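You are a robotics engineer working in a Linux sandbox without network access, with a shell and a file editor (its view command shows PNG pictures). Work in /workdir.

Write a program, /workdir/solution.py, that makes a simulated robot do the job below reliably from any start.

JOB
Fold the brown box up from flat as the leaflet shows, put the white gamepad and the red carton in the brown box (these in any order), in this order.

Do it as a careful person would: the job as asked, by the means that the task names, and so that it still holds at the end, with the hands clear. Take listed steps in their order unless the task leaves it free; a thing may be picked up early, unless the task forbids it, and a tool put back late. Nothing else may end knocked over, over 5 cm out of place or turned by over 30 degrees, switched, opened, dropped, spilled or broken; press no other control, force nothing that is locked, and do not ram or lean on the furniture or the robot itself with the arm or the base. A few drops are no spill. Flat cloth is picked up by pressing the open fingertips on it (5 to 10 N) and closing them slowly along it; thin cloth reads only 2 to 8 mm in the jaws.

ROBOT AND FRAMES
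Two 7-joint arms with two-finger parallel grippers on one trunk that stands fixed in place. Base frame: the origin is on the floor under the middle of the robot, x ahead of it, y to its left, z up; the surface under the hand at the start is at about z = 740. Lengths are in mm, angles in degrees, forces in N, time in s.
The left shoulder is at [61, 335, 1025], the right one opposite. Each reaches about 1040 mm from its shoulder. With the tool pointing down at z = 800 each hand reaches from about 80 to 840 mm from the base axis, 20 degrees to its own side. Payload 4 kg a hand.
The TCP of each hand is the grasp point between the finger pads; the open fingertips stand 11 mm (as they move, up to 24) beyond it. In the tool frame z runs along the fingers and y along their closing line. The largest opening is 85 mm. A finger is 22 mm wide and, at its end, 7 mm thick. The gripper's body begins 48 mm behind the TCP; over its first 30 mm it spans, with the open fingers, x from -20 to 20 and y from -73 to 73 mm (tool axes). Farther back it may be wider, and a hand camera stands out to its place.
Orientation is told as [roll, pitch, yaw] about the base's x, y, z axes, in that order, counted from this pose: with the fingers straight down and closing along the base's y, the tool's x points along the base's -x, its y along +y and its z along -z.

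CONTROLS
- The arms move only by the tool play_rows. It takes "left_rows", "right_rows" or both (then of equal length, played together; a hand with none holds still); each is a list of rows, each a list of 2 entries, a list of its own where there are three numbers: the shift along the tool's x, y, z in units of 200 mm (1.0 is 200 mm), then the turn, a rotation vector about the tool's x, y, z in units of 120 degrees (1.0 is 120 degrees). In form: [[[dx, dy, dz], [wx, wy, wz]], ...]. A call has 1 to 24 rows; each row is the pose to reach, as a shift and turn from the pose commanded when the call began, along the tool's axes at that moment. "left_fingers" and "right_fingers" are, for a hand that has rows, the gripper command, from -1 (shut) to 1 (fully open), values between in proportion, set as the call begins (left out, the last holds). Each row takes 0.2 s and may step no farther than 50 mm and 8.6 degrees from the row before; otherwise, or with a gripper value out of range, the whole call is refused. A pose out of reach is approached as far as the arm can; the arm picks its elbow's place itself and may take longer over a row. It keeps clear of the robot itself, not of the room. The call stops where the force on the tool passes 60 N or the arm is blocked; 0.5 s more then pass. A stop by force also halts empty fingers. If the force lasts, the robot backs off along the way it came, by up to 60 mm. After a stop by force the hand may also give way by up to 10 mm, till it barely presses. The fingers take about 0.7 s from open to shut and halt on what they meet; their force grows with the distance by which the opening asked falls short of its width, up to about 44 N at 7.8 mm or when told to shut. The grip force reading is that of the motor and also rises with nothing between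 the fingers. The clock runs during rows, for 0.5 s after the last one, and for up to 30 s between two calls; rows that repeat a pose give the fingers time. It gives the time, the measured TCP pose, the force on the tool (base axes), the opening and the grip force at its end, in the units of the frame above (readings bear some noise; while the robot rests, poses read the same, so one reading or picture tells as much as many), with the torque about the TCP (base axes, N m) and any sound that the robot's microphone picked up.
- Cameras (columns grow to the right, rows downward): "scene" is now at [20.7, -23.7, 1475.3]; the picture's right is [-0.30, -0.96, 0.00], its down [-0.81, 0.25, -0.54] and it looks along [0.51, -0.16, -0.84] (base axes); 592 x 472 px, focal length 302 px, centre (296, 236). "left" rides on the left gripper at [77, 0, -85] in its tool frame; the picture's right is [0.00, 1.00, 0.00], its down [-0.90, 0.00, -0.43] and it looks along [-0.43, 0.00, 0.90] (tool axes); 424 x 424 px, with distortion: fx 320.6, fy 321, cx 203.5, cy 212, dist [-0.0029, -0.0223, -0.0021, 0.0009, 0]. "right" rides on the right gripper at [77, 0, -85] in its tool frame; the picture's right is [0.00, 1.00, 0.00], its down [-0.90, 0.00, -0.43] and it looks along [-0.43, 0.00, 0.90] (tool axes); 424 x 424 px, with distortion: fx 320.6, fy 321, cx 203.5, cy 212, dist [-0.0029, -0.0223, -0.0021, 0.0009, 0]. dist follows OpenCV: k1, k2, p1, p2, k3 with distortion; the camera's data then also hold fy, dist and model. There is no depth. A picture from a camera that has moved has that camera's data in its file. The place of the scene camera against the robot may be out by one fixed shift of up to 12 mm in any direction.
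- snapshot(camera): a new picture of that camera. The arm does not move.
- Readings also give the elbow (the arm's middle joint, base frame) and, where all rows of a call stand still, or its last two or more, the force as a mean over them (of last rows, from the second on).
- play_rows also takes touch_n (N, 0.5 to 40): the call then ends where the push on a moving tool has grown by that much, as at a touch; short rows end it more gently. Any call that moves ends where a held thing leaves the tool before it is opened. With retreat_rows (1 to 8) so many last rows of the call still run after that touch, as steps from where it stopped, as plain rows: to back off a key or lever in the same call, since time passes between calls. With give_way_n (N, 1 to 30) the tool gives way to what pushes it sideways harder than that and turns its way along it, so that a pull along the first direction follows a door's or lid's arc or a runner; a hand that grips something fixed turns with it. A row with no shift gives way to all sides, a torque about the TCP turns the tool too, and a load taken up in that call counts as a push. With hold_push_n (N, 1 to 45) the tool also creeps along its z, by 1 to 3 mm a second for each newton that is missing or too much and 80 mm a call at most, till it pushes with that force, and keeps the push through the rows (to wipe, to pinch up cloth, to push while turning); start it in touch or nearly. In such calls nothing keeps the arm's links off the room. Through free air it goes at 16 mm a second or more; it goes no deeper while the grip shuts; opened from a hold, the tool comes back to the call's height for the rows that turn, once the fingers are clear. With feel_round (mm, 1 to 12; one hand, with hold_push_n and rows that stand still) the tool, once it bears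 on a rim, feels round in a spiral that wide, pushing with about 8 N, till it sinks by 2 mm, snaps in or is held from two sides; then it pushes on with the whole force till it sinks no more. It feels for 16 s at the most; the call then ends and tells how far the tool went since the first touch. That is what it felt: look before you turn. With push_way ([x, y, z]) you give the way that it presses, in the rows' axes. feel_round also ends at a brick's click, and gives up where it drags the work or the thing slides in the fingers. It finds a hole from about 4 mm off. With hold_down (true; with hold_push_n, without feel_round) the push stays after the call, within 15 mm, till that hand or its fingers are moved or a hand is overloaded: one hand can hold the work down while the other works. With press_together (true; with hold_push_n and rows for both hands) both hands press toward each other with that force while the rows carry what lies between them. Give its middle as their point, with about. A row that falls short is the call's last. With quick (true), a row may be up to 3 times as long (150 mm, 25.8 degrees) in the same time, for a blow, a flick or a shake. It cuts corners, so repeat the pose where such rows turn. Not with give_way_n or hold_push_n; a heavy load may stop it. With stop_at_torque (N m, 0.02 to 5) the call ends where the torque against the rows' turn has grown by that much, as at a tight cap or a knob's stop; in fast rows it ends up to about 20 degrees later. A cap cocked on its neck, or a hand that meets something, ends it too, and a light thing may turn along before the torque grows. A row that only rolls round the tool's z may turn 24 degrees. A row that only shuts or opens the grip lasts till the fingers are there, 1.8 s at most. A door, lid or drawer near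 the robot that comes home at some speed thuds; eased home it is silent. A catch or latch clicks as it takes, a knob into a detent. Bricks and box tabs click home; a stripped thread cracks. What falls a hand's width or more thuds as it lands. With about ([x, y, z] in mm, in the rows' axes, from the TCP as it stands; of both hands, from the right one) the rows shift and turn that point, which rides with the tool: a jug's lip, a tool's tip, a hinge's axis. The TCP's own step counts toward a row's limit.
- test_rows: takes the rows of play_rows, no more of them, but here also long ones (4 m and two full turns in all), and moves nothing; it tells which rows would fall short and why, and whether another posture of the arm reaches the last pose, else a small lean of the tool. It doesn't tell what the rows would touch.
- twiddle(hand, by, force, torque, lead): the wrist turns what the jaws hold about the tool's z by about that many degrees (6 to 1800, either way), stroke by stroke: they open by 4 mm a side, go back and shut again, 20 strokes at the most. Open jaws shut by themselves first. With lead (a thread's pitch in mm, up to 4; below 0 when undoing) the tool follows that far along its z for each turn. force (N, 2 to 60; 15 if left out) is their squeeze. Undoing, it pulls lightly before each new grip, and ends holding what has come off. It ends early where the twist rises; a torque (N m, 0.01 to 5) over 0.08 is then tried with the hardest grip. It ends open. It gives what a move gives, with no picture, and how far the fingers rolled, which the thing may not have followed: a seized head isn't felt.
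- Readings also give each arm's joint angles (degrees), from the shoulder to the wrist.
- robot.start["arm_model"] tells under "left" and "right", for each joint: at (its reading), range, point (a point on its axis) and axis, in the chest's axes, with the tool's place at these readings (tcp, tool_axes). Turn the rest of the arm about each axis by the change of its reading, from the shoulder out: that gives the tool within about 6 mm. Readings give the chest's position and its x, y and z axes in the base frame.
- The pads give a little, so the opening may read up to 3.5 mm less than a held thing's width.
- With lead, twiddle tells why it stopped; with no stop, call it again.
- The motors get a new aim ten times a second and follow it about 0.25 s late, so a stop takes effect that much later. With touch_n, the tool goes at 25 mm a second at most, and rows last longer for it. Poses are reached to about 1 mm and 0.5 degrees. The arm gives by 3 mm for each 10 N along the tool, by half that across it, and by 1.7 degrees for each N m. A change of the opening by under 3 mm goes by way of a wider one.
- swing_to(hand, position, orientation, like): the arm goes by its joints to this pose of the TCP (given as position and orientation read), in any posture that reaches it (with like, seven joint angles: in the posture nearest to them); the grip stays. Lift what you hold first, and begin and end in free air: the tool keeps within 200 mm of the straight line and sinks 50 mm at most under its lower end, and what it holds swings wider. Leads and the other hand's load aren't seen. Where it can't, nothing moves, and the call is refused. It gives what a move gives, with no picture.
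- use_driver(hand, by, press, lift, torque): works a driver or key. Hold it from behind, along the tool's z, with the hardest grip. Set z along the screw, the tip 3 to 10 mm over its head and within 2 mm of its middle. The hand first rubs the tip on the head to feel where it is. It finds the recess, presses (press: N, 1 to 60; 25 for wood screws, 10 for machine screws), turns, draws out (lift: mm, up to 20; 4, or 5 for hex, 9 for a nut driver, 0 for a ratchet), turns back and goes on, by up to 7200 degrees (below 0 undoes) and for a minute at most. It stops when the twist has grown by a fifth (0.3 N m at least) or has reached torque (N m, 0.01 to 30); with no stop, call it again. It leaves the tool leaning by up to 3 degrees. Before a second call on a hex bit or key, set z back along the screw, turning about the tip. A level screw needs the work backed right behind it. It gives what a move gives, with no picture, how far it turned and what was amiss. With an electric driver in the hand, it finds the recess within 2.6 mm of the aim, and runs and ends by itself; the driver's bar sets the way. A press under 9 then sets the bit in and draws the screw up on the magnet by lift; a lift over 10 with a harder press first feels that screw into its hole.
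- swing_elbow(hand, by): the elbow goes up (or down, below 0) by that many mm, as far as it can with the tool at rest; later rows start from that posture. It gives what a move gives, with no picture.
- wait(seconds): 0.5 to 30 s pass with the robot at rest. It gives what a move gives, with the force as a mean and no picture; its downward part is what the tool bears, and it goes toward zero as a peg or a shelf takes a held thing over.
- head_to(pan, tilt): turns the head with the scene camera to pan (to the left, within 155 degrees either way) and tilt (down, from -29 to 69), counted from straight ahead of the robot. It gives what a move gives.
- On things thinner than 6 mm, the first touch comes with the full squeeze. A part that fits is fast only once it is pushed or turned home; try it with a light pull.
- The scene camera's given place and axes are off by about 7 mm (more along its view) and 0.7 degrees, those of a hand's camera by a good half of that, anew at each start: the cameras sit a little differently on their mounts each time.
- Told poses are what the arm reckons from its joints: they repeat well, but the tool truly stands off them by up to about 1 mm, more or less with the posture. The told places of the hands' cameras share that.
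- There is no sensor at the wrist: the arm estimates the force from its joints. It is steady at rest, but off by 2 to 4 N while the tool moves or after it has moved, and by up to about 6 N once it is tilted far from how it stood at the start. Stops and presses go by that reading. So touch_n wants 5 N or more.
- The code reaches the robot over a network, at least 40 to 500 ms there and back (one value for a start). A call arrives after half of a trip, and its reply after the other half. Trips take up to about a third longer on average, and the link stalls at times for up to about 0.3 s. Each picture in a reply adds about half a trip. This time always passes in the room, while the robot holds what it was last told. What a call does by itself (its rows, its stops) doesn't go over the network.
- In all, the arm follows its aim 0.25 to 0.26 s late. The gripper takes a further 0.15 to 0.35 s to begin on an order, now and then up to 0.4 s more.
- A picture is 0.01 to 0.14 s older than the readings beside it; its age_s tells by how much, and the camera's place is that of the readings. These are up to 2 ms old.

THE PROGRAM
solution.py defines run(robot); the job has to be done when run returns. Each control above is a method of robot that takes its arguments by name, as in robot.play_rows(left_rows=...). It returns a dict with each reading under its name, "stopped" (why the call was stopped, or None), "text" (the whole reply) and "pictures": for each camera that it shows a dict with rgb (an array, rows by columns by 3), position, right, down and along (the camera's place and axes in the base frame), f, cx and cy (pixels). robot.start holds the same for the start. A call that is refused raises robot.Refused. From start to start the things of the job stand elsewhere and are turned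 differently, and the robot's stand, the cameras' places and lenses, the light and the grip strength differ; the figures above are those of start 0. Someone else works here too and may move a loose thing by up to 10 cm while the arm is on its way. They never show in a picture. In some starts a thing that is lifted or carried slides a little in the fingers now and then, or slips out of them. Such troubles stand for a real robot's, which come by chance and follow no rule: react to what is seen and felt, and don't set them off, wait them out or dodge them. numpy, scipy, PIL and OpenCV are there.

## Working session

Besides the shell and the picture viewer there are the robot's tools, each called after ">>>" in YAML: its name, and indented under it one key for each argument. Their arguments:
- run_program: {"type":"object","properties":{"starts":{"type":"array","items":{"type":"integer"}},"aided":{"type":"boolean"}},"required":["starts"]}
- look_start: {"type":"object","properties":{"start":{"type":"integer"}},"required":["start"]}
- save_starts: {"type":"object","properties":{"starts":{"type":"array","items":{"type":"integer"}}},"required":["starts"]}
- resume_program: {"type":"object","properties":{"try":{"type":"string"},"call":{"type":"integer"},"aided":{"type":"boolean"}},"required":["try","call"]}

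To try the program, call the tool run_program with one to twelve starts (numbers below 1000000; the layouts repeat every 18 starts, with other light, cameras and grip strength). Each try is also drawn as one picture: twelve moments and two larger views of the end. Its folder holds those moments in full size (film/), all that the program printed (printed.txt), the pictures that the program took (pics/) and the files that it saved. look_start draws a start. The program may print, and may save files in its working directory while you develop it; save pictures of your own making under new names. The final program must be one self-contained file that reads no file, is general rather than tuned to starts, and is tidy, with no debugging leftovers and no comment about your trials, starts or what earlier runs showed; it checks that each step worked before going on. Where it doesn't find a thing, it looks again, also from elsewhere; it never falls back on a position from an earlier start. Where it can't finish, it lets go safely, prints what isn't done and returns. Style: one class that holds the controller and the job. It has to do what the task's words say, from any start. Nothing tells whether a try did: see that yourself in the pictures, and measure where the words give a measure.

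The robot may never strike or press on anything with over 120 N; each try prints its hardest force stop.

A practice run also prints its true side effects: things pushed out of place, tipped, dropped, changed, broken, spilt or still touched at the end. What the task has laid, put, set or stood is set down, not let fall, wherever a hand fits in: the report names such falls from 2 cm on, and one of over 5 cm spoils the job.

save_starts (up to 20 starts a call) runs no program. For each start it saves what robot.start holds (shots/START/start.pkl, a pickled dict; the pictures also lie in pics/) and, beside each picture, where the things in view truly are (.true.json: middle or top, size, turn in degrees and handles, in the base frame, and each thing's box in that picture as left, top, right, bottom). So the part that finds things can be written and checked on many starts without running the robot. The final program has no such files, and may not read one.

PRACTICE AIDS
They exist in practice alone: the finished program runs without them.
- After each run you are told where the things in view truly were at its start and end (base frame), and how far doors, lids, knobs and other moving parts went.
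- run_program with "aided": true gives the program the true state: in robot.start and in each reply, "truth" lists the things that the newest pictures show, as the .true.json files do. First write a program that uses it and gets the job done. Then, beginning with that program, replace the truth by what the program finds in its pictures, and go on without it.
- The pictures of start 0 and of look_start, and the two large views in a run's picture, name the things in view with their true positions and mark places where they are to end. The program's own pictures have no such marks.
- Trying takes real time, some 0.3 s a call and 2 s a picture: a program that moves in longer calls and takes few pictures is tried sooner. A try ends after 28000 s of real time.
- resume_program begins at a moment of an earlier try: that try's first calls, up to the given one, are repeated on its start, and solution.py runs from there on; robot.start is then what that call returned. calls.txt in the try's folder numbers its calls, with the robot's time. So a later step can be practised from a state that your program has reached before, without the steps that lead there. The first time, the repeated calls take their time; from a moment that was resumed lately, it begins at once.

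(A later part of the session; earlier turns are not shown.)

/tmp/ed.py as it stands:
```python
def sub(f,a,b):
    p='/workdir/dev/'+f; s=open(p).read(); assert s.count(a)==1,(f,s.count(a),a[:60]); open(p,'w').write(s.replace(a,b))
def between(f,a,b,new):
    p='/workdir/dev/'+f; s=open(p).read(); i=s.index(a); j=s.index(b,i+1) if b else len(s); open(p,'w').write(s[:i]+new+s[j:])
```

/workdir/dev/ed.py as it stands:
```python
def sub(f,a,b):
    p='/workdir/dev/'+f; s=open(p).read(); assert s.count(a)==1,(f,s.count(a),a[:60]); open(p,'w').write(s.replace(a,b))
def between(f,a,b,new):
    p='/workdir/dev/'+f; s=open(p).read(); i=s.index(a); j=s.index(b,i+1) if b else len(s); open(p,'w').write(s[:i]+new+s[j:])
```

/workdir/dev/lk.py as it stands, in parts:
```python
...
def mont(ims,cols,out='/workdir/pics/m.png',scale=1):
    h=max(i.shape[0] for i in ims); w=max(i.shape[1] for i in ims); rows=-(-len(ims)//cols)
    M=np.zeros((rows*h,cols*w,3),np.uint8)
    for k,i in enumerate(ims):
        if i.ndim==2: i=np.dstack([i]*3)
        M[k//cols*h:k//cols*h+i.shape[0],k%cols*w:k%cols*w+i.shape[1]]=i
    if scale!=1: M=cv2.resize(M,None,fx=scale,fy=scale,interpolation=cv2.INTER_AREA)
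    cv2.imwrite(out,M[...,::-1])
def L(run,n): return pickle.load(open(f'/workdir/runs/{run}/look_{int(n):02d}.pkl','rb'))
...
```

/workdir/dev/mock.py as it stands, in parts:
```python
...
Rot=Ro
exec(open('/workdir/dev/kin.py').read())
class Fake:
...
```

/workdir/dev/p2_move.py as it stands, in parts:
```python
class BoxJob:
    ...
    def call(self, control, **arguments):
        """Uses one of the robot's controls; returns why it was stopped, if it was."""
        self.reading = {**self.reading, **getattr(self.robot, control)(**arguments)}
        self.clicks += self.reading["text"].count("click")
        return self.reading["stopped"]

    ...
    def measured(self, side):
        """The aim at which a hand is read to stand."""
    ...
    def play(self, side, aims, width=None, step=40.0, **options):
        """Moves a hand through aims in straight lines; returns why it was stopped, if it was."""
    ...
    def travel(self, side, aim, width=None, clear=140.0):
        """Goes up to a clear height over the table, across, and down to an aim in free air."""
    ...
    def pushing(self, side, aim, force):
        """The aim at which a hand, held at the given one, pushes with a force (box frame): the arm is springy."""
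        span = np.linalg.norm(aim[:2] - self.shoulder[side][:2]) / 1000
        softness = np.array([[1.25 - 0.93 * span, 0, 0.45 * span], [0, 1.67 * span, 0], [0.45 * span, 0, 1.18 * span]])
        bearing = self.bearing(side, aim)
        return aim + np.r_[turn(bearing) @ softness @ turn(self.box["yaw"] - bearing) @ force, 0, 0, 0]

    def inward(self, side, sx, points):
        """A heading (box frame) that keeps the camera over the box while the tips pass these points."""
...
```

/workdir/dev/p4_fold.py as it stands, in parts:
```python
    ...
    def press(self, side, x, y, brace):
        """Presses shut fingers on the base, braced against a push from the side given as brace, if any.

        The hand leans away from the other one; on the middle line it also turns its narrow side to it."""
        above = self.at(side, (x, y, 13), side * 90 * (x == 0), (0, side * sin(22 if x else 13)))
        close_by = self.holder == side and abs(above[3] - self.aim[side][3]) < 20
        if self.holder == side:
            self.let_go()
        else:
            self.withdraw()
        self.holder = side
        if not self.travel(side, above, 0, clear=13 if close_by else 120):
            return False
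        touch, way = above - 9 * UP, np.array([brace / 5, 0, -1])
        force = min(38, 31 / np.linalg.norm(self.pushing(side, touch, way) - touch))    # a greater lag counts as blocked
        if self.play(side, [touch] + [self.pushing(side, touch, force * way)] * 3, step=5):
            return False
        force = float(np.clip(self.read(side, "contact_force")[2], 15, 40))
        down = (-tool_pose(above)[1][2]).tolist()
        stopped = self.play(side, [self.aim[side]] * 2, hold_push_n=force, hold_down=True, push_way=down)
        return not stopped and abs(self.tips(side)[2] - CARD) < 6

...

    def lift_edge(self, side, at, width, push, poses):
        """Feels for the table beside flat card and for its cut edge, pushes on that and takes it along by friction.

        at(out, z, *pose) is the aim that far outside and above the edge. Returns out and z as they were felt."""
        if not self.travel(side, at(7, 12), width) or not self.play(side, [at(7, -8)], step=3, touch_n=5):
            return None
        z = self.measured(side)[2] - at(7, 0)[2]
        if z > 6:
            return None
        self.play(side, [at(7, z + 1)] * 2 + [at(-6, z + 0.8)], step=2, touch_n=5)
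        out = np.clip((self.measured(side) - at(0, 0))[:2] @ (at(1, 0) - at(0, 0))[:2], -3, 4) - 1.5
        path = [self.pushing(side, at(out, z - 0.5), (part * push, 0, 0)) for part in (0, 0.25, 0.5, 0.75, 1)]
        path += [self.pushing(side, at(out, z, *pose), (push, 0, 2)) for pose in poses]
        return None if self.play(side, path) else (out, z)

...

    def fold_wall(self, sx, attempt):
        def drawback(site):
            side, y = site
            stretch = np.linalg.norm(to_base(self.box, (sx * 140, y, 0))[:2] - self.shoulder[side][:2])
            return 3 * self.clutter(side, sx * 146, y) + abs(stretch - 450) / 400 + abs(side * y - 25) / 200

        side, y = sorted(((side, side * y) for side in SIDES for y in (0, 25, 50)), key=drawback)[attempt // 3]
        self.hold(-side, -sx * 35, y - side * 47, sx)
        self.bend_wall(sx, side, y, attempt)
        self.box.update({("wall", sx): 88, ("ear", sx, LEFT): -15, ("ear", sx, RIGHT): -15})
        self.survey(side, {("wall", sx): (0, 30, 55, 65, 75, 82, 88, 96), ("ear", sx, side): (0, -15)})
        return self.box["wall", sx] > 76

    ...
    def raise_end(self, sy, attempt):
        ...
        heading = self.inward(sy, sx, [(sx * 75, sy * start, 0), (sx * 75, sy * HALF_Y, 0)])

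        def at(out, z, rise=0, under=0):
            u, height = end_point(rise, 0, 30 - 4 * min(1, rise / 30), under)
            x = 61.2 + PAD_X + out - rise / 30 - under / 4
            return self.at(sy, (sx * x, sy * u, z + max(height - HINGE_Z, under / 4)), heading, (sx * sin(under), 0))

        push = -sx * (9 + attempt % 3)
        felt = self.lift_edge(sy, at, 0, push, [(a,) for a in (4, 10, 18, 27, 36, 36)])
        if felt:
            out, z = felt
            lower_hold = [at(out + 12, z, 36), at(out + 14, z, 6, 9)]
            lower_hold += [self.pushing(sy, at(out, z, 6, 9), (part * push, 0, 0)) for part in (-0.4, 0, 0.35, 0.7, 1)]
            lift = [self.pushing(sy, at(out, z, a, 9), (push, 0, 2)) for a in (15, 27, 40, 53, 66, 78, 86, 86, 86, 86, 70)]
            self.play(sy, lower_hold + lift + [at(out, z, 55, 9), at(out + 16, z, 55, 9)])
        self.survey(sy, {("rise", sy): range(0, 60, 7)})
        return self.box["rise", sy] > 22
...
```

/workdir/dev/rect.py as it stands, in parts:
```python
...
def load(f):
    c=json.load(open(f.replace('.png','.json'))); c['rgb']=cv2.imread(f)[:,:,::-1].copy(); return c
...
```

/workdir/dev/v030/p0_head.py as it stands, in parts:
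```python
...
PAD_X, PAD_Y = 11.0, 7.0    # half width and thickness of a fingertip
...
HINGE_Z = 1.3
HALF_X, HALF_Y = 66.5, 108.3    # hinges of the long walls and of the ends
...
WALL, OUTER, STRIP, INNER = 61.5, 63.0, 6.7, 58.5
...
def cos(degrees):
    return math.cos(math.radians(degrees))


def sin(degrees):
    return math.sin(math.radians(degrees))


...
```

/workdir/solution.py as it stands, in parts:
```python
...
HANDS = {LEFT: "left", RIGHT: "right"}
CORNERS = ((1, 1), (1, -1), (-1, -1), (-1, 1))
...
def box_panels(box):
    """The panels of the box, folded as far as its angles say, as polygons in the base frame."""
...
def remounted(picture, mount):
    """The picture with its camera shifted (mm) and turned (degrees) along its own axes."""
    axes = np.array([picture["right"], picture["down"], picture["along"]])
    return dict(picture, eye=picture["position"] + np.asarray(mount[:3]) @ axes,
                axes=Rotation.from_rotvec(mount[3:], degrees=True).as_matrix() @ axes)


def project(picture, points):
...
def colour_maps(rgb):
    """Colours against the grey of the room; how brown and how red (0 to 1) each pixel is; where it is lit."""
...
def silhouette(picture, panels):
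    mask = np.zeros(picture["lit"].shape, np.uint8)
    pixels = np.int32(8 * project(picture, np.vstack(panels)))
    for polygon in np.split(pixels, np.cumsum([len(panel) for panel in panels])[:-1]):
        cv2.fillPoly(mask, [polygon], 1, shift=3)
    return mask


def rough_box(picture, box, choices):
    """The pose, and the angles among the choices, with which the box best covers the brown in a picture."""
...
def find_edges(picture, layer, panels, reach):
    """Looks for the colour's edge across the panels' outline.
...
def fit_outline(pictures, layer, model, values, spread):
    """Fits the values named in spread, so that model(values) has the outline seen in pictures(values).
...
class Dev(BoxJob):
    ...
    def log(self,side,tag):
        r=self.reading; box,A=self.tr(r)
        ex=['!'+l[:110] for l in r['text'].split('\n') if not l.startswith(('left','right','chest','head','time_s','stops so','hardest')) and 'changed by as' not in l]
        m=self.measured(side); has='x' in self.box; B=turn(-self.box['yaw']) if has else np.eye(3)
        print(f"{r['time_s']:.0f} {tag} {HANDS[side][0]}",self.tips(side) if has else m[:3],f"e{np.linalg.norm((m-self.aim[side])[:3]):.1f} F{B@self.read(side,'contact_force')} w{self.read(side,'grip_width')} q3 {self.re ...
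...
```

>>> run_program:
  starts: [41]
  aided: true

```text
start 41: the program ran to its end; ended at 113 s after 64 calls; force stops 0; side effects: none; picture: runs/036_start41/film.png
truly, at the start (base frame, mm): brown box middle [398.0, -155.0, 741.0], turned 75.0 degrees; white gamepad middle [537.0, -368.0, 752.0], turned -12.0 degrees; brown box inside top [394.0, -154.0, 743.0], turned 75.0 degrees; red carton middle [562.0, -180.0, 755.0], turned -9.0 degrees; brown box right back ear middle [339.0, -1.0, 741.0], turned to 0.0 degrees (shut 90.0, open 0.0); brown box right outer wall middle [434.0, -20.0, 741.0], turned to 0.0 degrees (shut 90.0, open 0.0); brown box right wall top middle [442.0, 14.0, 741.0], turned to 0.0 degrees (shut 90.0, open 0.0); brown box right inner wall middle [451.0, 47.0, 741.0], turned to 0.0 degrees (shut 90.0, open 0.0); brown box back wall middle [303.0, -131.0, 741.0], turned to 0.0 degrees (shut 90.0, open 0.0); brown box right front ear middle [526.0, -50.0, 741.0], turned to 0.0 degrees (shut 90.0, open 0.0); brown box left wall top middle [354.0, -325.0, 741.0], turned to 0.0 degrees (shut 90.0, open 0.0); brown box left inner wall middle [345.0, -358.0, 741.0], turned to 0.0 degrees (shut 90.0, open 0.0); brown box left outer wall middle [363.0, -291.0, 741.0], turned to 0.0 degrees (shut 90.0, open 0.0); brown box left back ear middle [270.0, -261.0, 741.0], turned to 0.0 degrees (shut 90.0, open 0.0); brown box front wall middle [493.0, -180.0, 741.0], turned to 0.0 degrees (shut 90.0, open 0.0); brown box left front ear middle [458.0, -310.0, 741.0], turned to 0.0 degrees (shut 90.0, open 0.0)
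truly, at the end (base frame, mm): brown box middle [391.0, -158.0, 741.0], turned 75.0 degrees; white gamepad middle [537.0, -368.0, 752.0], turned -12.0 degrees; brown box inside top [387.0, -157.0, 743.0], turned 75.0 degrees; red carton middle [562.0, -180.0, 755.0], turned -9.0 degrees; brown box front wall middle [485.0, -183.0, 742.0], turned to 0.1 degrees (shut 90.0, open 0.0); brown box left outer wall middle [354.0, -293.0, 742.0], turned to 0.2 degrees (shut 90.0, open 0.0); brown box left front ear middle [449.0, -313.0, 742.0], turned to 0.0 degrees (shut 90.0, open 0.0); brown box back wall middle [296.0, -133.0, 741.0], turned to -0.0 degrees (shut 90.0, open 0.0); brown box left wall top middle [345.0, -327.0, 742.0], turned to -0.0 degrees (shut 90.0, open 0.0); brown box right front ear middle [519.0, -53.0, 742.0], turned to 0.0 degrees (shut 90.0, open 0.0); brown box right outer wall middle [427.0, -23.0, 742.0], turned to 0.0 degrees (shut 90.0, open 0.0); brown box left back ear middle [262.0, -263.0, 742.0], turned to 0.1 degrees (shut 90.0, open 0.0); brown box left inner wall middle [336.0, -360.0, 742.0], turned to -0.0 degrees (shut 90.0, open 0.0); brown box right wall top middle [436.0, 11.0, 742.0], turned to 0.0 degrees (shut 90.0, open 0.0); brown box right back ear middle [332.0, -3.0, 742.0], turned to 0.0 degrees (shut 90.0, open 0.0); brown box right inner wall middle [445.0, 44.0, 742.0], turned to 0.0 degrees (shut 90.0, open 0.0)
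truly, parts that move: brown box right back ear turns from 90 (shut) to 0 (open) degrees: 0 at the start, 0 to 0 on the way, 0 at the end; brown box right outer wall turns from 90 (shut) to 0 (open) degrees: 0 at the start, 0 to 0.1 on the way, 0 at the end; brown box right wall top turns from 90 (shut) to 0 (open) degrees: 0 at the start, 0 to 0 on the way, 0 at the end; brown box right inner wall turns from 90 (shut) to 0 (open) degrees: 0 at the start, 0 to 0 on the way, 0 at the end; brown box back wall turns from 90 (shut) to 0 (open) degrees: 0 at the start, 0 to 0 on the way, -0 at the end; brown box right front ear turns from 90 (shut) to 0 (open) degrees: 0 at the start, 0 to 0 on the way, 0 at the end; brown box left wall top turns from 90 (shut) to 0 (open) degrees: 0 at the start, 0 to 0 on the way, -0 at the end; brown box left inner wall turns from 90 (shut) to 0 (open) degrees: 0 at the start, 0 to 0 on the way, -0 at the end
```

```bash
cd /workdir; grep ">\|Error" runs/036_start41/log.txt | sed 's/  */ /g'
```

```text
--- > 22 0 -1 0
41 swing:<module> r [ 34.8 -22.1 120.1] e0.3 F[ 1.6 -0.1 2.4] w85.2 q3 10 q7 17 el-306 F0 N0 [ 1.3 1.3 -0.8]
 > over [ 11.7 20.1 10. 122.7 -41.3 38.6 16.6] [ 204.1 -306.1 1419. ] [ 1.6 -0.1 2.4] [ 34.8 -22.1 120.1]
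 > above [ 8.7 36.2 7. 128. -71.7 26.6 50.7] [ 306.9 -296.9 1364.1] [ 3.5 -0.4 -0.2] [ 35.3 -22. 12.7]
 > touch [ 7.7 37.7 5.6 128.2 -74.6 25.5 54. ] [ 315.9 -300.9 1358. ] [ 3.4 -1.8 0.1] [ 34.5 -22.2 3.8]
 > 0 [ 3.4 38.1 0.6 130. -82. 22.4 62.7] [ 318.9 -320.1 1356.1] [14.2 3.2 35.2] [ 34.5 -22.1 2.2]
 > 1 [ 3.3 38.1 0.6 130. -82. 22.5 62.7] [ 318.9 -320.1 1356.1] [14.2 2.9 35.5] [ 34.5 -22.2 2.2]
 > 2 [ 3.3 38.1 0.6 130. -82. 22.5 62.7] [ 318.9 -320.1 1356.1] [14. 2.8 35.8] [ 34.4 -22.2 2.2]
 > 3 [ 3.3 38.1 0.6 130. -82. 22.5 62.7] [ 318.9 -320.1 1356.1] [13.9 2.8 35.5] [ 34.3 -22.2 2.2]
 > 4 [ 3.3 38.1 0.6 130. -82. 22.5 62.7] [ 318.9 -320.1 1356.1] [13.5 2.8 35.4] [ 34.3 -22.2 2.2]
--- > 13 0 -1 0
55 swing:<module> r [ 35. -21.9 120.1] e0.2 F[1.9 1.3 2.5] w0.0 q3 10 q7 -6 el-287 F0 N0 [-0.4 -0.2 -0.8]
 > over [ 19.3 20.1 10. 118.3 -24.6 39.1 -5.5] [ 199.1 -287.1 1419.9] [1.9 1.3 2.5] [ 35. -21.9 120.1]
 > above [ 14.6 34.6 4.3 124.1 -43.1 21. 15. ] [ 293.1 -275.1 1371.1] [1.4 1.5 3. ] [ 34.5 -21.4 13. ]
 > touch [ 13.4 35.9 2.7 124.3 -44.2 19.3 16.4] [ 302.1 -278. 1365.1] [ 0.6 -0.7 0.7] [ 34.7 -22.1 4.1]
 > 0 [ 9.8 36.2 -1.8 126. -46.9 15.3 19.8] [ 306. -293. 1364.9] [ 7.7 1.7 32.6] [ 33.9 -21.8 2.1]
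 > 1 [ 9.8 36.2 -1.7 126. -46.9 15.3 19.7] [ 306. -293. 1364.9] [ 7.8 1.5 32.6] [ 33.8 -21.7 2.1]
 > 2 [ 9.8 36.2 -1.7 126. -46.9 15.3 19.7] [ 306. -293. 1364.9] [ 7.4 1.4 32.5] [ 33.8 -21.7 2.1]
 > 3 [ 9.8 36.2 -1.7 126. -46.9 15.3 19.7] [ 306. -293. 1364.9] [ 7.5 1.3 32.5] [ 33.8 -21.8 2.1]
 > 4 [ 9.8 36.2 -1.7 126. -46.9 15.3 19.7] [ 306. -293. 1364.9] [ 7.3 1.2 32.9] [ 33.7 -21.8 2.1]
--- > 22 1 -1 0
67 swing:<module> r [ 34.9 -22. 120.3] e0.3 F[ 2. -1.1 0.1] w0.0 q3 12 q7 18 el-302 F0 N0 [-1.1 -1.4 -0.8]
 > over [ 13.3 20.2 12.3 122.9 -42.6 39.2 18. ] [ 204. -302. 1418.9] [ 2. -1.1 0.1] [ 34.9 -22. 120.3]
70 swing:<module> r [ 34.8 -22.2 13.3] e0.4 F[ 2.1 -0.3 1. ] w0.0 q3 7 q7 51 el-297 F0 N0 [-1.1 -1.4 -0.8]
 > above [ 8.9 36.2 7.3 128. -71.7 26.9 50.9] [ 307.1 -297.1 1364. ] [ 1.2 -0.5 1.1] [ 34.9 -22.1 13.4]
 > touch [ 8. 37.7 6.1 128.1 -74.3 25.9 53.8] [ 316.1 -300.1 1357. ] [ 2.2 -0.3 0.9] [ 34.8 -22.2 4.1]
 > 0 [ 3.5 38. 0.4 130.1 -82.4 22. 62.9] [ 319.1 -320. 1356. ] [12.3 2.4 36.4] [ 34.7 -22. 2.6]
 > 1 [ 3.4 38. 0.4 130.1 -82.3 22.1 62.8] [ 319.1 -320. 1356. ] [12.9 2.9 36.8] [ 34.7 -22. 2.5]
 > 2 [ 3.4 38. 0.4 130.1 -82.4 22.1 62.8] [ 319.1 -320. 1356. ] [12.7 2.1 36.4] [ 34.6 -22.1 2.5]
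 > 3 [ 3.4 38. 0.4 130.1 -82.4 22.1 62.8] [ 319.1 -320. 1356. ] [12.9 1.9 36.4] [ 34.5 -22.1 2.5]
 > 4 [ 3.4 38. 0.4 130.1 -82.4 22.1 62.8] [ 319.1 -320. 1356. ] [12.8 1.9 36.8] [ 34.5 -22.1 2.5]
--- > 13 0 -1 -90
85 swing:<module> r [ 35. -21.6 120. ] e0.4 F[2. 0.7 0. ] w0.0 q3 11 q7 -94 el-285 F0 N0 [-3.1 -1.9 -0.8]
 > over [ 20.1 20.1 11.1 118.6 -25.4 39.1 -94.2] [ 197.9 -285.2 1420. ] [2. 0.7 0. ] [ 35. -21.6 120. ]
 > above [ 16.4 34.5 6.8 124.3 -46.1 21.8 -72.1] [ 290.9 -268. 1371.1] [2.7 1. 2.4] [ 35.1 -22.2 13.3]
 > touch [ 15.3 35.9 5.1 124.5 -47.4 20.1 -70.6] [ 300.1 -270.2 1365.2] [1.1 1.3 3.5] [ 35.7 -21.9 4.7]
 > 0 [ 12.7 35.6 1.4 126.4 -50.5 15.8 -67.2] [ 300.1 -281. 1367.3] [ 9.8 4.3 35.7] [ 35.4 -22.1 4. ]
 > 1 [ 12.7 35.6 1.3 126.4 -50.5 15.8 -67.2] [ 300.1 -281. 1367.3] [ 9.9 4.2 36. ] [ 35.3 -22.2 4. ]
 > 2 [ 12.7 35.6 1.3 126.4 -50.5 15.8 -67.2] [ 300.1 -281. 1367.3] [10. 4.4 35.9] [ 35.3 -22.2 4. ]
 > 3 [ 12.7 35.6 1.3 126.4 -50.5 15.8 -67.2] [ 300.1 -281. 1367.3] [10.1 4.2 36.1] [ 35.2 -22.3 4. ]
 > 4 [ 12.7 35.6 1.4 126.4 -50.5 15.8 -67.2] [ 300.1 -281. 1367.3] [ 9.9 4.2 36. ] [ 35.2 -22.3 4. ]
--- > 22 0 0 0
102 swing:<module> r [ 34.6 -22.1 120. ] e0.4 F[4. 0.9 2. ] w0.0 q3 9 q7 17 el-308 F0 N0 [-5. -2.4 -0.8]
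 > over [ 11. 20.2 9.2 122.8 -41.3 38.4 16.6] [ 203.8 -307.9 1418.9] [4. 0.9 2. ] [ 34.6 -22.1 120. ]
 > above [ 9.1 36.1 7.1 128.1 -71.7 26.5 50.4] [ 306. -296. 1364.] [1.9 0.3 2.2] [ 34.8 -22.3 12.9]
 > touch [ 8.1 37.5 5.8 128.2 -74.5 25.3 53.5] [ 314.9 -298.9 1358. ] [1.6 2.1 1.2] [ 35. -22.1 4.2]
 > 0 [ 5.5 38.1 3.4 129.3 -79.8 24.2 60.2] [ 319.1 -310. 1356.1] [ 6.8 2.9 33.3] [ 34.8 -22. 2.2]
 > 1 [ 5.5 38.1 3.4 129.3 -79.8 24.3 60.2] [ 319.1 -310. 1356.1] [ 7. 2.6 33.7] [ 34.8 -22. 2.2]
 > 2 [ 5.5 38.1 3.4 129.3 -79.8 24.3 60.2] [ 319.1 -310. 1356.1] [ 6.7 2.4 33.9] [ 34.8 -22. 2.2]
 > 3 [ 5.5 38.1 3.4 129.3 -79.8 24.3 60.2] [ 319.1 -310. 1356.1] [ 6.9 2.1 33.9] [ 34.8 -22. 2.2]
 > 4 [ 5.5 38.1 3.4 129.3 -79.9 24.3 60.2] [ 319.1 -310. 1356.1] [ 6.9 2.4 33.6] [ 34.7 -22. 2.2]
```

```bash
cd /workdir; for r in runs/03[01]_start*; do grep " r \[" $r/log.txt | grep -E "el-3[6-9][0-9]|el-4[0-9][0-9]" | awk -v r=${r#runs/} '{for(i=1;i<=NF;i++){if($i=="q3")q=$(i+1); if($i~/^el/)e=substr($i,3)}; k=r" "$2; n[k]++; if(e+0<m[k]){m[k]=e+0;qq[k]=q}} END{for(k in n) print k,n[k],m[k],qq[k]}' | sort; done | grep -v "survey\|withdraw\|find_blank"
```

```text
030_start41 travel:fold_ear 2 -385 10
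030_start41 travel:meet_edge 5 -384 11
030_start41 travel:press 2 -383 10
030_start41 travel:stand_end 1 -375 7
030_start47 lower 1 -388 10
030_start47 pick 1 -387 10
030_start47 swing:pick 1 -364 12
030_start47 travel:pick 2 -375 11
031_start41 press 2 -361 -10
031_start41 travel:press 2 -383 10
```

```bash
cd /workdir; cat > /tmp/e.py <<'EOF'
import sys; sys.path.insert(0,'/workdir/dev')
from ed import *
sub('p4_fold.py','''        if self.play(side, [touch] + [self.pushing(side, touch, force * way)] * 3, step=5):''','''        if self.play(side, [touch] * 2 + [self.pushing(side, touch, force * way)] * 3, step=16):''')
between('p4_fold.py','    def lift_edge(','    def fold_wall(','''    def lift_edge(self, side, at, push, angles):
        """Slides shut fingers over the table against the cut edge of flat card, and takes that up by friction.

        at(out, z, angle) is the aim that far outside and above the edge. Returns out and z as they were felt."""
        low = PAD_X * np.linalg.norm(at(0, 0)[4:])
        down, against = (self.pushing(side, at(out, low), (force * np.sign(push), 0, -3)) for out, force in ((8, 0), (0, 7)))
        if not self.travel(side, at(8, 12), 0) or self.play(side, [down, down, against, against], step=5):
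            return None
        felt = self.measured(side) - at(0, 0)
        out, z = np.clip(felt[:2] @ (at(1, 0) - at(0, 0))[:2], -4, 5) - 1, felt[2]
        path = [self.pushing(side, at(out, z), (part * push, 0, -3)) for part in (0.75, 1, 1)]
        path += [self.pushing(side, at(out, z, angle), (push, 0, 2)) for angle in angles]
        return None if z > low + 4 or self.play(side, path) else (out, z)

    def lift_wall(self, sx, side, y, heading, push):
        """Lifts a long wall and lets it sink back, so that it stays a little raised; tells whether the hand did."""
        def at(out, z, angle=0):
            x = HALF_X + (WALL + out) * cos(angle) + PAD_X
            return self.at(side, (sx * x, y, z + (WALL - 9) * sin(angle)), heading)

        return (self.lift_edge(side, at, -sx * push, (8, 18, 28, 38, 50))
                and not self.play(side, [at(7, 45), at(7, 20), at(7, 5)]))

    def bend_wall(self, sx, side, y, attempt):
        """Raises a long wall and holds it far over, so that it springs back upright."""
        heading = self.inward(side, sx, [(sx * 150, y, 0), (sx * 20, y + side * 40, 0)])

        def at(x, z, aside=0):
            return self.at(side, (sx * x, y + side * aside, z), heading)

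        up = [self.pushing(side, at(HALF_X + PAD_X + 60 * cos(a), 57 * sin(a) - 11, a * a / 200),
                           (-sx * 9 * cos(a), 0, 2)) for a in (16, 22, 30, 42, 56, 70)]
        over = [at(HALF_X + PAD_X + 48 * cos(a) + HINGE_Z * sin(a), HINGE_Z + 48 * sin(a) - HINGE_Z * cos(a), 40)
                for a in (85, 100, 115, 130, 145, 157)]
        if self.box["wall", sx] > 20:
            ready = self.travel(side, at(146, 5), 0)
        else:       # at the near wall there is room to push nearly in line with the holding hand
            ready = self.lift_wall(sx, side, y - side * 35 * (sx < 0), heading, 15 + attempt % 3)
        if ready and not self.play(side, [at(146, 5)] + up + over, step=15):
            self.call("wait", seconds=10)
            self.play(side, over[::-1] + [at(97, 44, 25), at(110, 38, 15)], step=20)

''')
sub('p4_fold.py','self.lift_edge(sy, at, 0, push, [(a,) for a in (4, 10, 18, 27, 36, 36)])','self.lift_edge(sy, at, push, (4, 10, 18, 27, 36, 36))')
EOF
python3 /tmp/e.py; dev/mk.sh < dev/run_fold.py; python3 dev/mock.py 9 5; ls runs/031_start57; cat runs/031_start57/log.txt | cut -c1-120 | head -30; cat dev/lk.py
```

```text
9 False {} 133 51 -318 Not done: the brown box is not folded up; the white gamepad is not in 
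5 False {} 132 51 -386 Not done: the brown box is not folded up; the white gamepad is not in 
calls.txt
film
film.png
log.txt
look_01.pkl
look_02.pkl
look_03.pkl
look_04.pkl
look_05.pkl
look_06.pkl
look_07.pkl
look_08.pkl
look_09.pkl
look_10.pkl
look_11.pkl
look_12.pkl
look_13.pkl
look_14.pkl
look_15.pkl
look_16.pkl
look_17.pkl
look_18.pkl
look_19.pkl
look_20.pkl
look_21.pkl
look_22.pkl
look_23.pkl
look_24.pkl
look_25.pkl
look_26.pkl
look_27.pkl
look_28.pkl
look_29.pkl
look_30.pkl
look_31.pkl
look_32.pkl
look_33.pkl
look_34.pkl
look_35.pkl
look_36.pkl
look_37.pkl
pics
printed.txt
solution.py
9 swing:take_posture l [450.2 220.2 999.9] e0.3 F[ 0.4 -0.4  1.2] w85.2 q3 10 q7 -13 el293 F0 N0 
19 swing:take_posture r [ 450.  -220.   999.4] e0.6 F[-0.6 -0.5 -0.7] w85.2 q3 10 q7 -12 el-291 F0 N0 
22 travel:find_blank l [-135.5  107.8  259.9] e0.3 F[0.  0.6 0.6] w85.2 q3 10 q7 -13 el293 F0 N0 [ 5.2 -6.4  2. ]
26 swing:find_blank l [ -0.  150.  230.1] e0.1 F[0.5 0.7 0.9] w85.2 q3 13 q7 -60 el246 F0 N0 [ 5.2 -6.4  2. ]
26 travel:find_blank l [ -0.  150.  230.1] e0.1 F[0.5 0.7 0.9] w85.2 q3 13 q7 -60 el246 F0 N0 [ 5.2 -6.4  2. ]
32 swing:find_blank l [-35.1 109.5 220.6] e0.8 F[1.  0.3 0.2] w85.2 q3 10 q7 25 el290 F0 N0 [ 5.2 -6.4  2. ]
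32 travel:find_blank l [-35.1 109.5 220.6] e0.8 F[1.  0.3 0.2] w85.2 q3 10 q7 25 el290 F0 N0 [ 5.2 -6.4  2. ]
33 travel:find_blank r [  84.3 -273.6  259.5] e0.5 F[-0.2  1.9 -0.3] w85.2 q3 10 q7 -12 el-291 F0 N0 [ 5.2 -6.4  2. ]
41 swing:find_blank r [   0.1 -149.9  230. ] e0.2 F[ 0.3  1.  -0.7] w85.2 q3 14 q7 -139 el-219 F0 N0 [ 5.2 -6.4  2. ]
41 travel:find_blank r [   0.1 -149.9  230. ] e0.2 F[ 0.3  1.  -0.7] w85.2 q3 14 q7 -139 el-219 F0 N0 [ 5.2 -6.4  2. ]
45 swing:find_blank r [ -35.2 -110.2  220. ] e0.3 F[ 0.8  0.4 -0.9] w85.2 q3 11 q7 -89 el-180 F0 N0 [ 5.2 -6.4  2. ]
45 travel:find_blank r [ -35.2 -110.2  220. ] e0.3 F[ 0.8  0.4 -0.9] w85.2 q3 11 q7 -89 el-180 F0 N0 [ 5.2 -6.4  2. ]
49 swing:park l [-189.2  180.5  280. ] e0.1 F[0.  0.7 1.2] w85.2 q3 12 q7 -0 el319 F0 N0 [ 5.2 -6.4  2. ]
49 travel:park l [-189.2  180.5  280. ] e0.1 F[0.  0.7 1.2] w85.2 q3 12 q7 -0 el319 F0 N0 [ 5.2 -6.4  2. ]
54 swing:park r [ 121.  -356.4  280.4] e0.5 F[-1.5  2.4 -0.9] w85.2 q3 12 q7 0 el-318 F0 N0 [ 5.2 -6.4  2. ]
54 travel:park r [ 121.  -356.4  280.4] e0.5 F[-1.5  2.4 -0.9] w85.2 q3 12 q7 0 el-318 F0 N0 [ 5.2 -6.4  2. ]
56 travel:glances r [ 120.6 -356.1  289.9] e0.4 F[ 0.4  2.1 -1.3] w85.2 q3 11 q7 -3 el-333 F0 N0 [ 5.2 -6.4  2. ]
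59 travel:find_blank l [-189.3  180.4  280. ] e0.0 F[0.6 0.1 1.1] w85.2 q3 12 q7 -0 el319 F0 N0 [ 5.2 -6.4  2. ]
63 swing:find_blank l [ -0.  150.5 229.7] e0.6 F[0.  0.4 1. ] w85.2 q3 13 q7 -59 el247 F0 N0 [ 5.2 -6.4  2. ]
63 travel:find_blank l [ -0.  150.5 229.7] e0.6 F[0.  0.4 1. ] w85.2 q3 13 q7 -59 el247 F0 N0 [ 5.2 -6.4  2. ]
69 swing:find_blank l [-35.1 109.5 220.5] e0.7 F[-0.5  0.7  0.3] w85.2 q3 12 q7 25 el286 F0 N0 [ 5.2 -6.4  2. ]
69 travel:find_blank l [-35.1 109.5 220.5] e0.7 F[-0.5  0.7  0.3] w85.2 q3 12 q7 25 el286 F0 N0 [ 5.2 -6.4  2. ]
71 travel:find_blank r [ 120.6 -356.   289.8] e0.6 F[-1.2  1.9 -0.1] w85.2 q3 11 q7 -3 el-332 F0 N0 [ 5.2 -6.4  2. ]
79 swing:find_blank r [  -0.5 -150.   230. ] e0.5 F[ 0.3 -1.1 -0.5] w85.2 q3 13 q7 -139 el-221 F0 N0 [ 5.2 -6.4  2. ]
79 travel:find_blank r [  -0.5 -150.   230. ] e0.5 F[ 0.3 -1.1 -0.5] w85.2 q3 13 q7 -139 el-221 F0 N0 [ 5.2 -6.4  2. ]
83 swing:find_blank r [ -35.2 -110.3  220.1] e0.3 F[0.4 0.5 0.7] w85.2 q3 12 q7 -88 el-180 F0 N0 [ 5.2 -6.4  2. ]
83 travel:find_blank r [ -35.2 -110.3  220.1] e0.3 F[0.4 0.5 0.7] w85.2 q3 12 q7 -88 el-180 F0 N0 [ 5.2 -6.4  2. ]
87 swing:park l [-189.5  180.6  280. ] e0.3 F[0.6 0.5 0.5] w85.2 q3 12 q7 -1 el318 F0 N0 [ 5.2 -6.4  2. ]
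87 travel:park l [-189.5  180.6  280. ] e0.3 F[0.6 0.5 0.5] w85.2 q3 12 q7 -1 el318 F0 N0 [ 5.2 -6.4  2. ]
92 swing:park r [ 120.8 -356.6  280.1] e0.1 F[-0.8  0.9  0.7] w85.2 q3 13 q7 -0 el-317 F0 N0 [ 5.2 -6.4  2. ]
import sys,pickle,numpy as np,cv2
def mont(ims,cols,out='/workdir/pics/m.png',scale=1):
    h=max(i.shape[0] for i in ims); w=max(i.shape[1] for i in ims); rows=-(-len(ims)//cols)
    M=np.zeros((rows*h,cols*w,3),np.uint8)
    for k,i in enumerate(ims):
        if i.ndim==2: i=np.dstack([i]*3)
        M[k//cols*h:k//cols*h+i.shape[0],k%cols*w:k%cols*w+i.shape[1]]=i
    if scale!=1: M=cv2.resize(M,None,fx=scale,fy=scale,interpolation=cv2.INTER_AREA)
    cv2.imwrite(out,M[...,::-1])
def L(run,n): return pickle.load(open(f'/workdir/runs/{run}/look_{int(n):02d}.pkl','rb'))
if __name__=='__main__':
    ims=[]
    for a in sys.argv[3:]:
        r,ns=a.split(':')
        for n in ns.split(','):
            im=np.ascontiguousarray(L(r,n)['pic']['rgb']).copy(); cv2.putText(im,f'{r[-7:]} {n}',(3,14),0,.5,(255,255,0),1); ims.append(im)
    mont(ims,int(sys.argv[1]),scale=float(sys.argv[2]))
```

```bash
cd /workdir; grep "press l" /tmp/mock/log9.txt | head -5| cut -c1-100; cat > /tmp/t.py <<'EOF'
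import sys; sys.path[:0]=['/workdir','/workdir/dev']
from solution import *
from lk import L,mont
def P(n):
    d=L('031_start57',n); p=d['pic']; return d,remounted({**p,**colour_maps(p['rgb'])},np.zeros(6))
ds,views=zip(*[P(n) for n in (2,3,4,5)]); views=[(d['cam'],v) for d,v in zip(ds,views)]
box=ds[-1]['prior']; print(ds[-1]['box'],box['x'],box['y'],box['yaw'])
spread = {(hand, k): 2.5 if k < 3 else 0.3 for hand in HANDS.values() for k in range(6)}
r=rough_box(views[-1][1], box, {}); print(r['x'],r['y'],r['yaw'])
pics=lambda guess: [remounted(view, [guess[hand, k] for k in range(6)]) for hand, view in views]
fit = fit_outline(pics,"brown", box_panels, {**dict.fromkeys(spread, 0.0), **r},{**spread, "x": 10, "y": 10, "yaw": 5})
print(fit['score'],fit['x'],fit['y'],fit['yaw'],np.array([fit[k] for k in spread]))
ims=[];b=[]
for p in pics(fit):
    im=np.ascontiguousarray(p['rgb']).copy()
    for pan in box_panels(fit): cv2.polylines(im,[np.int32(project(p,pan))],True,(0,255,0),1)
    bl,n,t,c=find_edges(p,'brown',box_panels(fit),4); print(len(t),c)
    for q in t: cv2.circle(im,tuple(np.int32(q)),1,(255,0,0),-1)
    ims.append(im); b.append(np.uint8(p['brown']*255))
mont(ims+b,4)
EOF
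python3 /tmp/t.py
```

```text
36 travel:press l [-30.9 108.5 220. ] e0.0 F[0. 0. 0.] w0.0 q3 13 q7 -58 el152  
39 swing:press l [ 35.  22. 120.] e0.0 F[0. 0. 0.] w0.0 q3 9 q7 -29 el170  
41 travel:press l [35. 22. 13.] e0.0 F[0. 0. 0.] w0.0 q3 6 q7 -23 el161  
44 press l [22.6 27.9  2.5] e26.3 F[ 0.   0.  44.7] w0.0 q3 5 q7 -21 el160  
45 press l [22.6 27.9  2.5] e26.3 F[ 0.   0.  44.7] w0.0 q3 5 q7 -21 el160  
[515.  51. -28.] 513.7083487540115 59.10254037844388 -30.0
513.7083487540115 43.10254037844388 -28.0
0.46886912325285895 514.0982377186214 49.53597297535664 -28.77811278657119 [ 0.   0.   0.   0.   0.   0.   1.3  2.4  6.6  0.   0.3 -0.1]
0 233
0 164
229 230
157 161
```

View /workdir/pics/m.png

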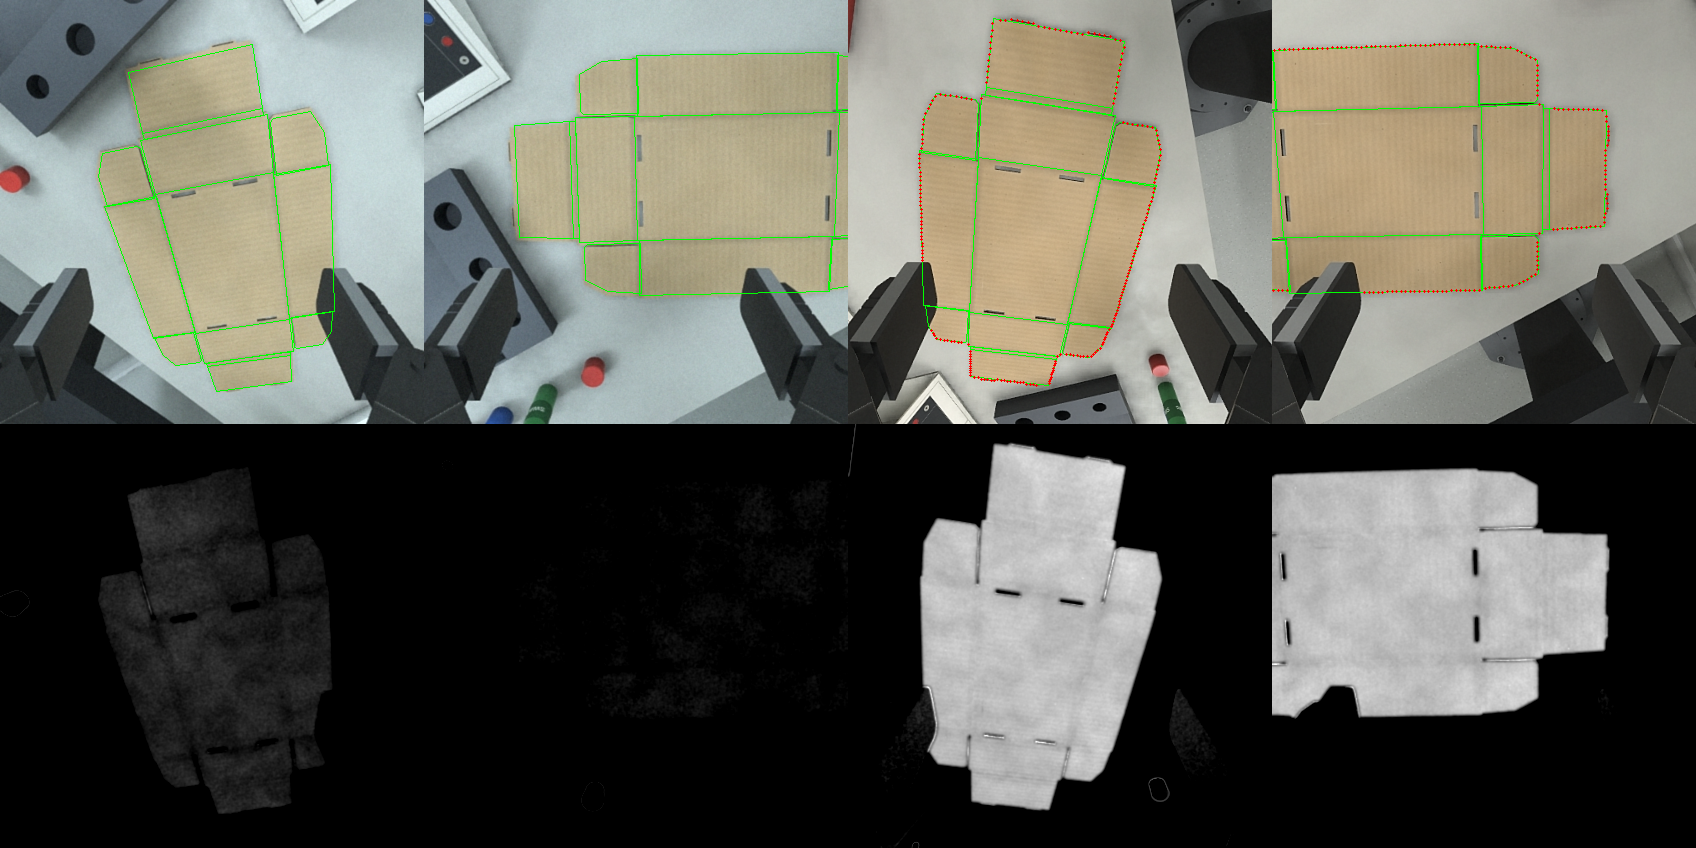

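>>> save_starts:
  starts: [500,501,502,503,504,505,506,507,508,509,510,511,512,513,514,515,516,517,518,519]

```text
shots/500: start.pkl, pics/000_scene.true.json, pics/000_right.true.json, pics/000_left.true.json
shots/501: start.pkl, pics/000_scene.true.json, pics/000_right.true.json, pics/000_left.true.json
shots/502: start.pkl, pics/000_scene.true.json, pics/000_right.true.json, pics/000_left.true.json
shots/503: start.pkl, pics/000_scene.true.json, pics/000_right.true.json, pics/000_left.true.json
shots/504: start.pkl, pics/000_scene.true.json, pics/000_right.true.json, pics/000_left.true.json
shots/505: start.pkl, pics/000_scene.true.json, pics/000_right.true.json, pics/000_left.true.json
shots/506: start.pkl, pics/000_scene.true.json, pics/000_right.true.json, pics/000_left.true.json
shots/507: start.pkl, pics/000_scene.true.json, pics/000_right.true.json, pics/000_left.true.json
shots/508: start.pkl, pics/000_scene.true.json, pics/000_right.true.json, pics/000_left.true.json
shots/509: start.pkl, pics/000_scene.true.json, pics/000_right.true.json, pics/000_left.true.json
shots/510: start.pkl, pics/000_scene.true.json, pics/000_right.true.json, pics/000_left.true.json
shots/511: start.pkl, pics/000_scene.true.json, pics/000_right.true.json, pics/000_left.true.json
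shots/512: start.pkl, pics/000_scene.true.json, pics/000_right.true.json, pics/000_left.true.json
shots/513: start.pkl, pics/000_scene.true.json, pics/000_right.true.json, pics/000_left.true.json
shots/514: start.pkl, pics/000_scene.true.json, pics/000_right.true.json, pics/000_left.true.json
shots/515: start.pkl, pics/000_scene.true.json, pics/000_right.true.json, pics/000_left.true.json
shots/516: start.pkl, pics/000_scene.true.json, pics/000_right.true.json, pics/000_left.true.json
shots/517: start.pkl, pics/000_scene.true.json, pics/000_right.true.json, pics/000_left.true.json
shots/518: start.pkl, pics/000_scene.true.json, pics/000_right.true.json, pics/000_left.true.json
shots/519: start.pkl, pics/000_scene.true.json, pics/000_right.true.json, pics/000_left.true.json
```

>>> save_starts:
  starts: [520,521,522,523,524,525,526,527,528,529,530,531,532,533,534,535,536,537,538,539]

```text
shots/520: start.pkl, pics/000_scene.true.json, pics/000_right.true.json, pics/000_left.true.json
shots/521: start.pkl, pics/000_scene.true.json, pics/000_right.true.json, pics/000_left.true.json
shots/522: start.pkl, pics/000_scene.true.json, pics/000_right.true.json, pics/000_left.true.json
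shots/523: start.pkl, pics/000_scene.true.json, pics/000_right.true.json, pics/000_left.true.json
shots/524: start.pkl, pics/000_scene.true.json, pics/000_right.true.json, pics/000_left.true.json
shots/525: start.pkl, pics/000_scene.true.json, pics/000_right.true.json, pics/000_left.true.json
shots/526: start.pkl, pics/000_scene.true.json, pics/000_right.true.json, pics/000_left.true.json
shots/527: start.pkl, pics/000_scene.true.json, pics/000_right.true.json, pics/000_left.true.json
shots/528: start.pkl, pics/000_scene.true.json, pics/000_right.true.json, pics/000_left.true.json
shots/529: start.pkl, pics/000_scene.true.json, pics/000_right.true.json, pics/000_left.true.json
shots/530: start.pkl, pics/000_scene.true.json, pics/000_right.true.json, pics/000_left.true.json
shots/531: start.pkl, pics/000_scene.true.json, pics/000_right.true.json, pics/000_left.true.json
shots/532: start.pkl, pics/000_scene.true.json, pics/000_right.true.json, pics/000_left.true.json
shots/533: start.pkl, pics/000_scene.true.json, pics/000_right.true.json, pics/000_left.true.json
shots/534: start.pkl, pics/000_scene.true.json, pics/000_right.true.json, pics/000_left.true.json
shots/535: start.pkl, pics/000_scene.true.json, pics/000_right.true.json, pics/000_left.true.json
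shots/536: start.pkl, pics/000_scene.true.json, pics/000_right.true.json, pics/000_left.true.json
shots/537: start.pkl, pics/000_scene.true.json, pics/000_right.true.json, pics/000_left.true.json
shots/538: start.pkl, pics/000_scene.true.json, pics/000_right.true.json, pics/000_left.true.json
shots/539: start.pkl, pics/000_scene.true.json, pics/000_right.true.json, pics/000_left.true.json
```

```bash
cd /workdir; cat > /tmp/c.py <<'EOF'
import sys,glob,pickle,json; sys.path[:0]=['/workdir','/workdir/dev']
from solution import *
from lk import L,mont
np.set_printoptions(precision=2,suppress=True,linewidth=200)
flat={(p,s):0. for p in('wall','rise','roll') for s in SIDES}; flat.update({('ear',a,b):0. for a,b in CORNERS})
rows=[];names=[];ims=[]
for d in sorted(glob.glob('shots/*'),key=lambda d:int(d[6:])):
    st=pickle.load(open(d+'/start.pkl','rb')); T={}
    for f in glob.glob(d+'/pics/*.true.json'):
        j=json.load(open(f)); T.update({t['name']:t for t in (j if isinstance(j,list) else j['things'])})
    b=T['brown box']; box={**flat,'x':b['centre'][0],'y':b['centre'][1],'yaw':b['yaw']%180-90}
    for cam,p in st['pictures'].items():
        p=remounted({**p,'lit':p['rgb'][...,0]},np.zeros(6)); m=silhouette(p,box_panels(box))
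        rgb=cv2.GaussianBlur(np.float32(p['rgb']),(0,0),.7)+8; light=rgb.mean(2); br=light>.55*np.percentile(light,90)
        ins=(cv2.erode(m,np.ones((13,13)))>0)&br; out=(cv2.dilate(m,np.ones((41,41)))>cv2.dilate(m,np.ones((15,15))))&br
        if ins.sum()<800 or out.sum()<800: continue
        c,t=np.log(np.median(rgb[ins],0)),np.log(np.median(rgb[out],0)); dd=c-t
        rows.append([t[0]-t[2],t[0]-t[1],np.exp(t).max(),dd[0]-dd[2],dd[0]-dd[1]-(dd[1]-dd[2]),dd.mean(),np.ptp(np.exp(t))/np.exp(t).mean(),np.ptp(np.exp(c))/np.exp(c).mean()]); names.append(d[6:]+cam); ims.append(p['rgb'])
R=np.array(rows); print(len(R)); print('tableRB tableRG tmax cardRB cardRed cardL tsat csat')
for q in (0,5,50,95,100): print(q,np.percentile(R,q,axis=0))
sel=list(np.argsort(R[:,3])[:4])+[R[:,0].argmin(),R[:,0].argmax(),R[:,2].argmax(),R[:,2].argmin()]
for i in sel: print(names[i],R[i])
mont([ims[i] for i in sel],4,scale=.7)
EOF
python3 /tmp/c.py
```

```text
170
tableRB tableRG tmax cardRB cardRed cardL tsat csat
0 [ -0.08  -0.06 145.21   0.3   -0.12  -0.27   0.01   0.24]
5 [ -0.03  -0.03 158.3    0.33  -0.1   -0.25   0.03   0.31]
50 [  0.09   0.03 187.85   0.35  -0.08  -0.16   0.09   0.42]
95 [  0.16   0.07 223.27   0.37  -0.07  -0.11   0.16   0.5 ]
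100 [  0.24   0.09 262.01   0.37  -0.06  -0.06   0.24   0.58]
507scene [  0.05  -0.   262.01   0.3   -0.12  -0.13   0.05   0.34]
531scene [  0.1    0.02 206.99   0.32  -0.09  -0.11   0.1    0.41]
508scene [  0.16   0.06 252.36   0.33  -0.07  -0.15   0.16   0.47]
507left [  0.03  -0.02 227.15   0.33  -0.07  -0.11   0.05   0.35]
13scene [ -0.08  -0.06 199.75   0.33  -0.07  -0.24   0.08   0.24]
518right [  0.24   0.08 210.75   0.36  -0.09  -0.23   0.24   0.58]
507scene [  0.05  -0.   262.01   0.3   -0.12  -0.13   0.05   0.34]
538scene [  0.14   0.06 145.21   0.37  -0.08  -0.19   0.14   0.5 ]
```

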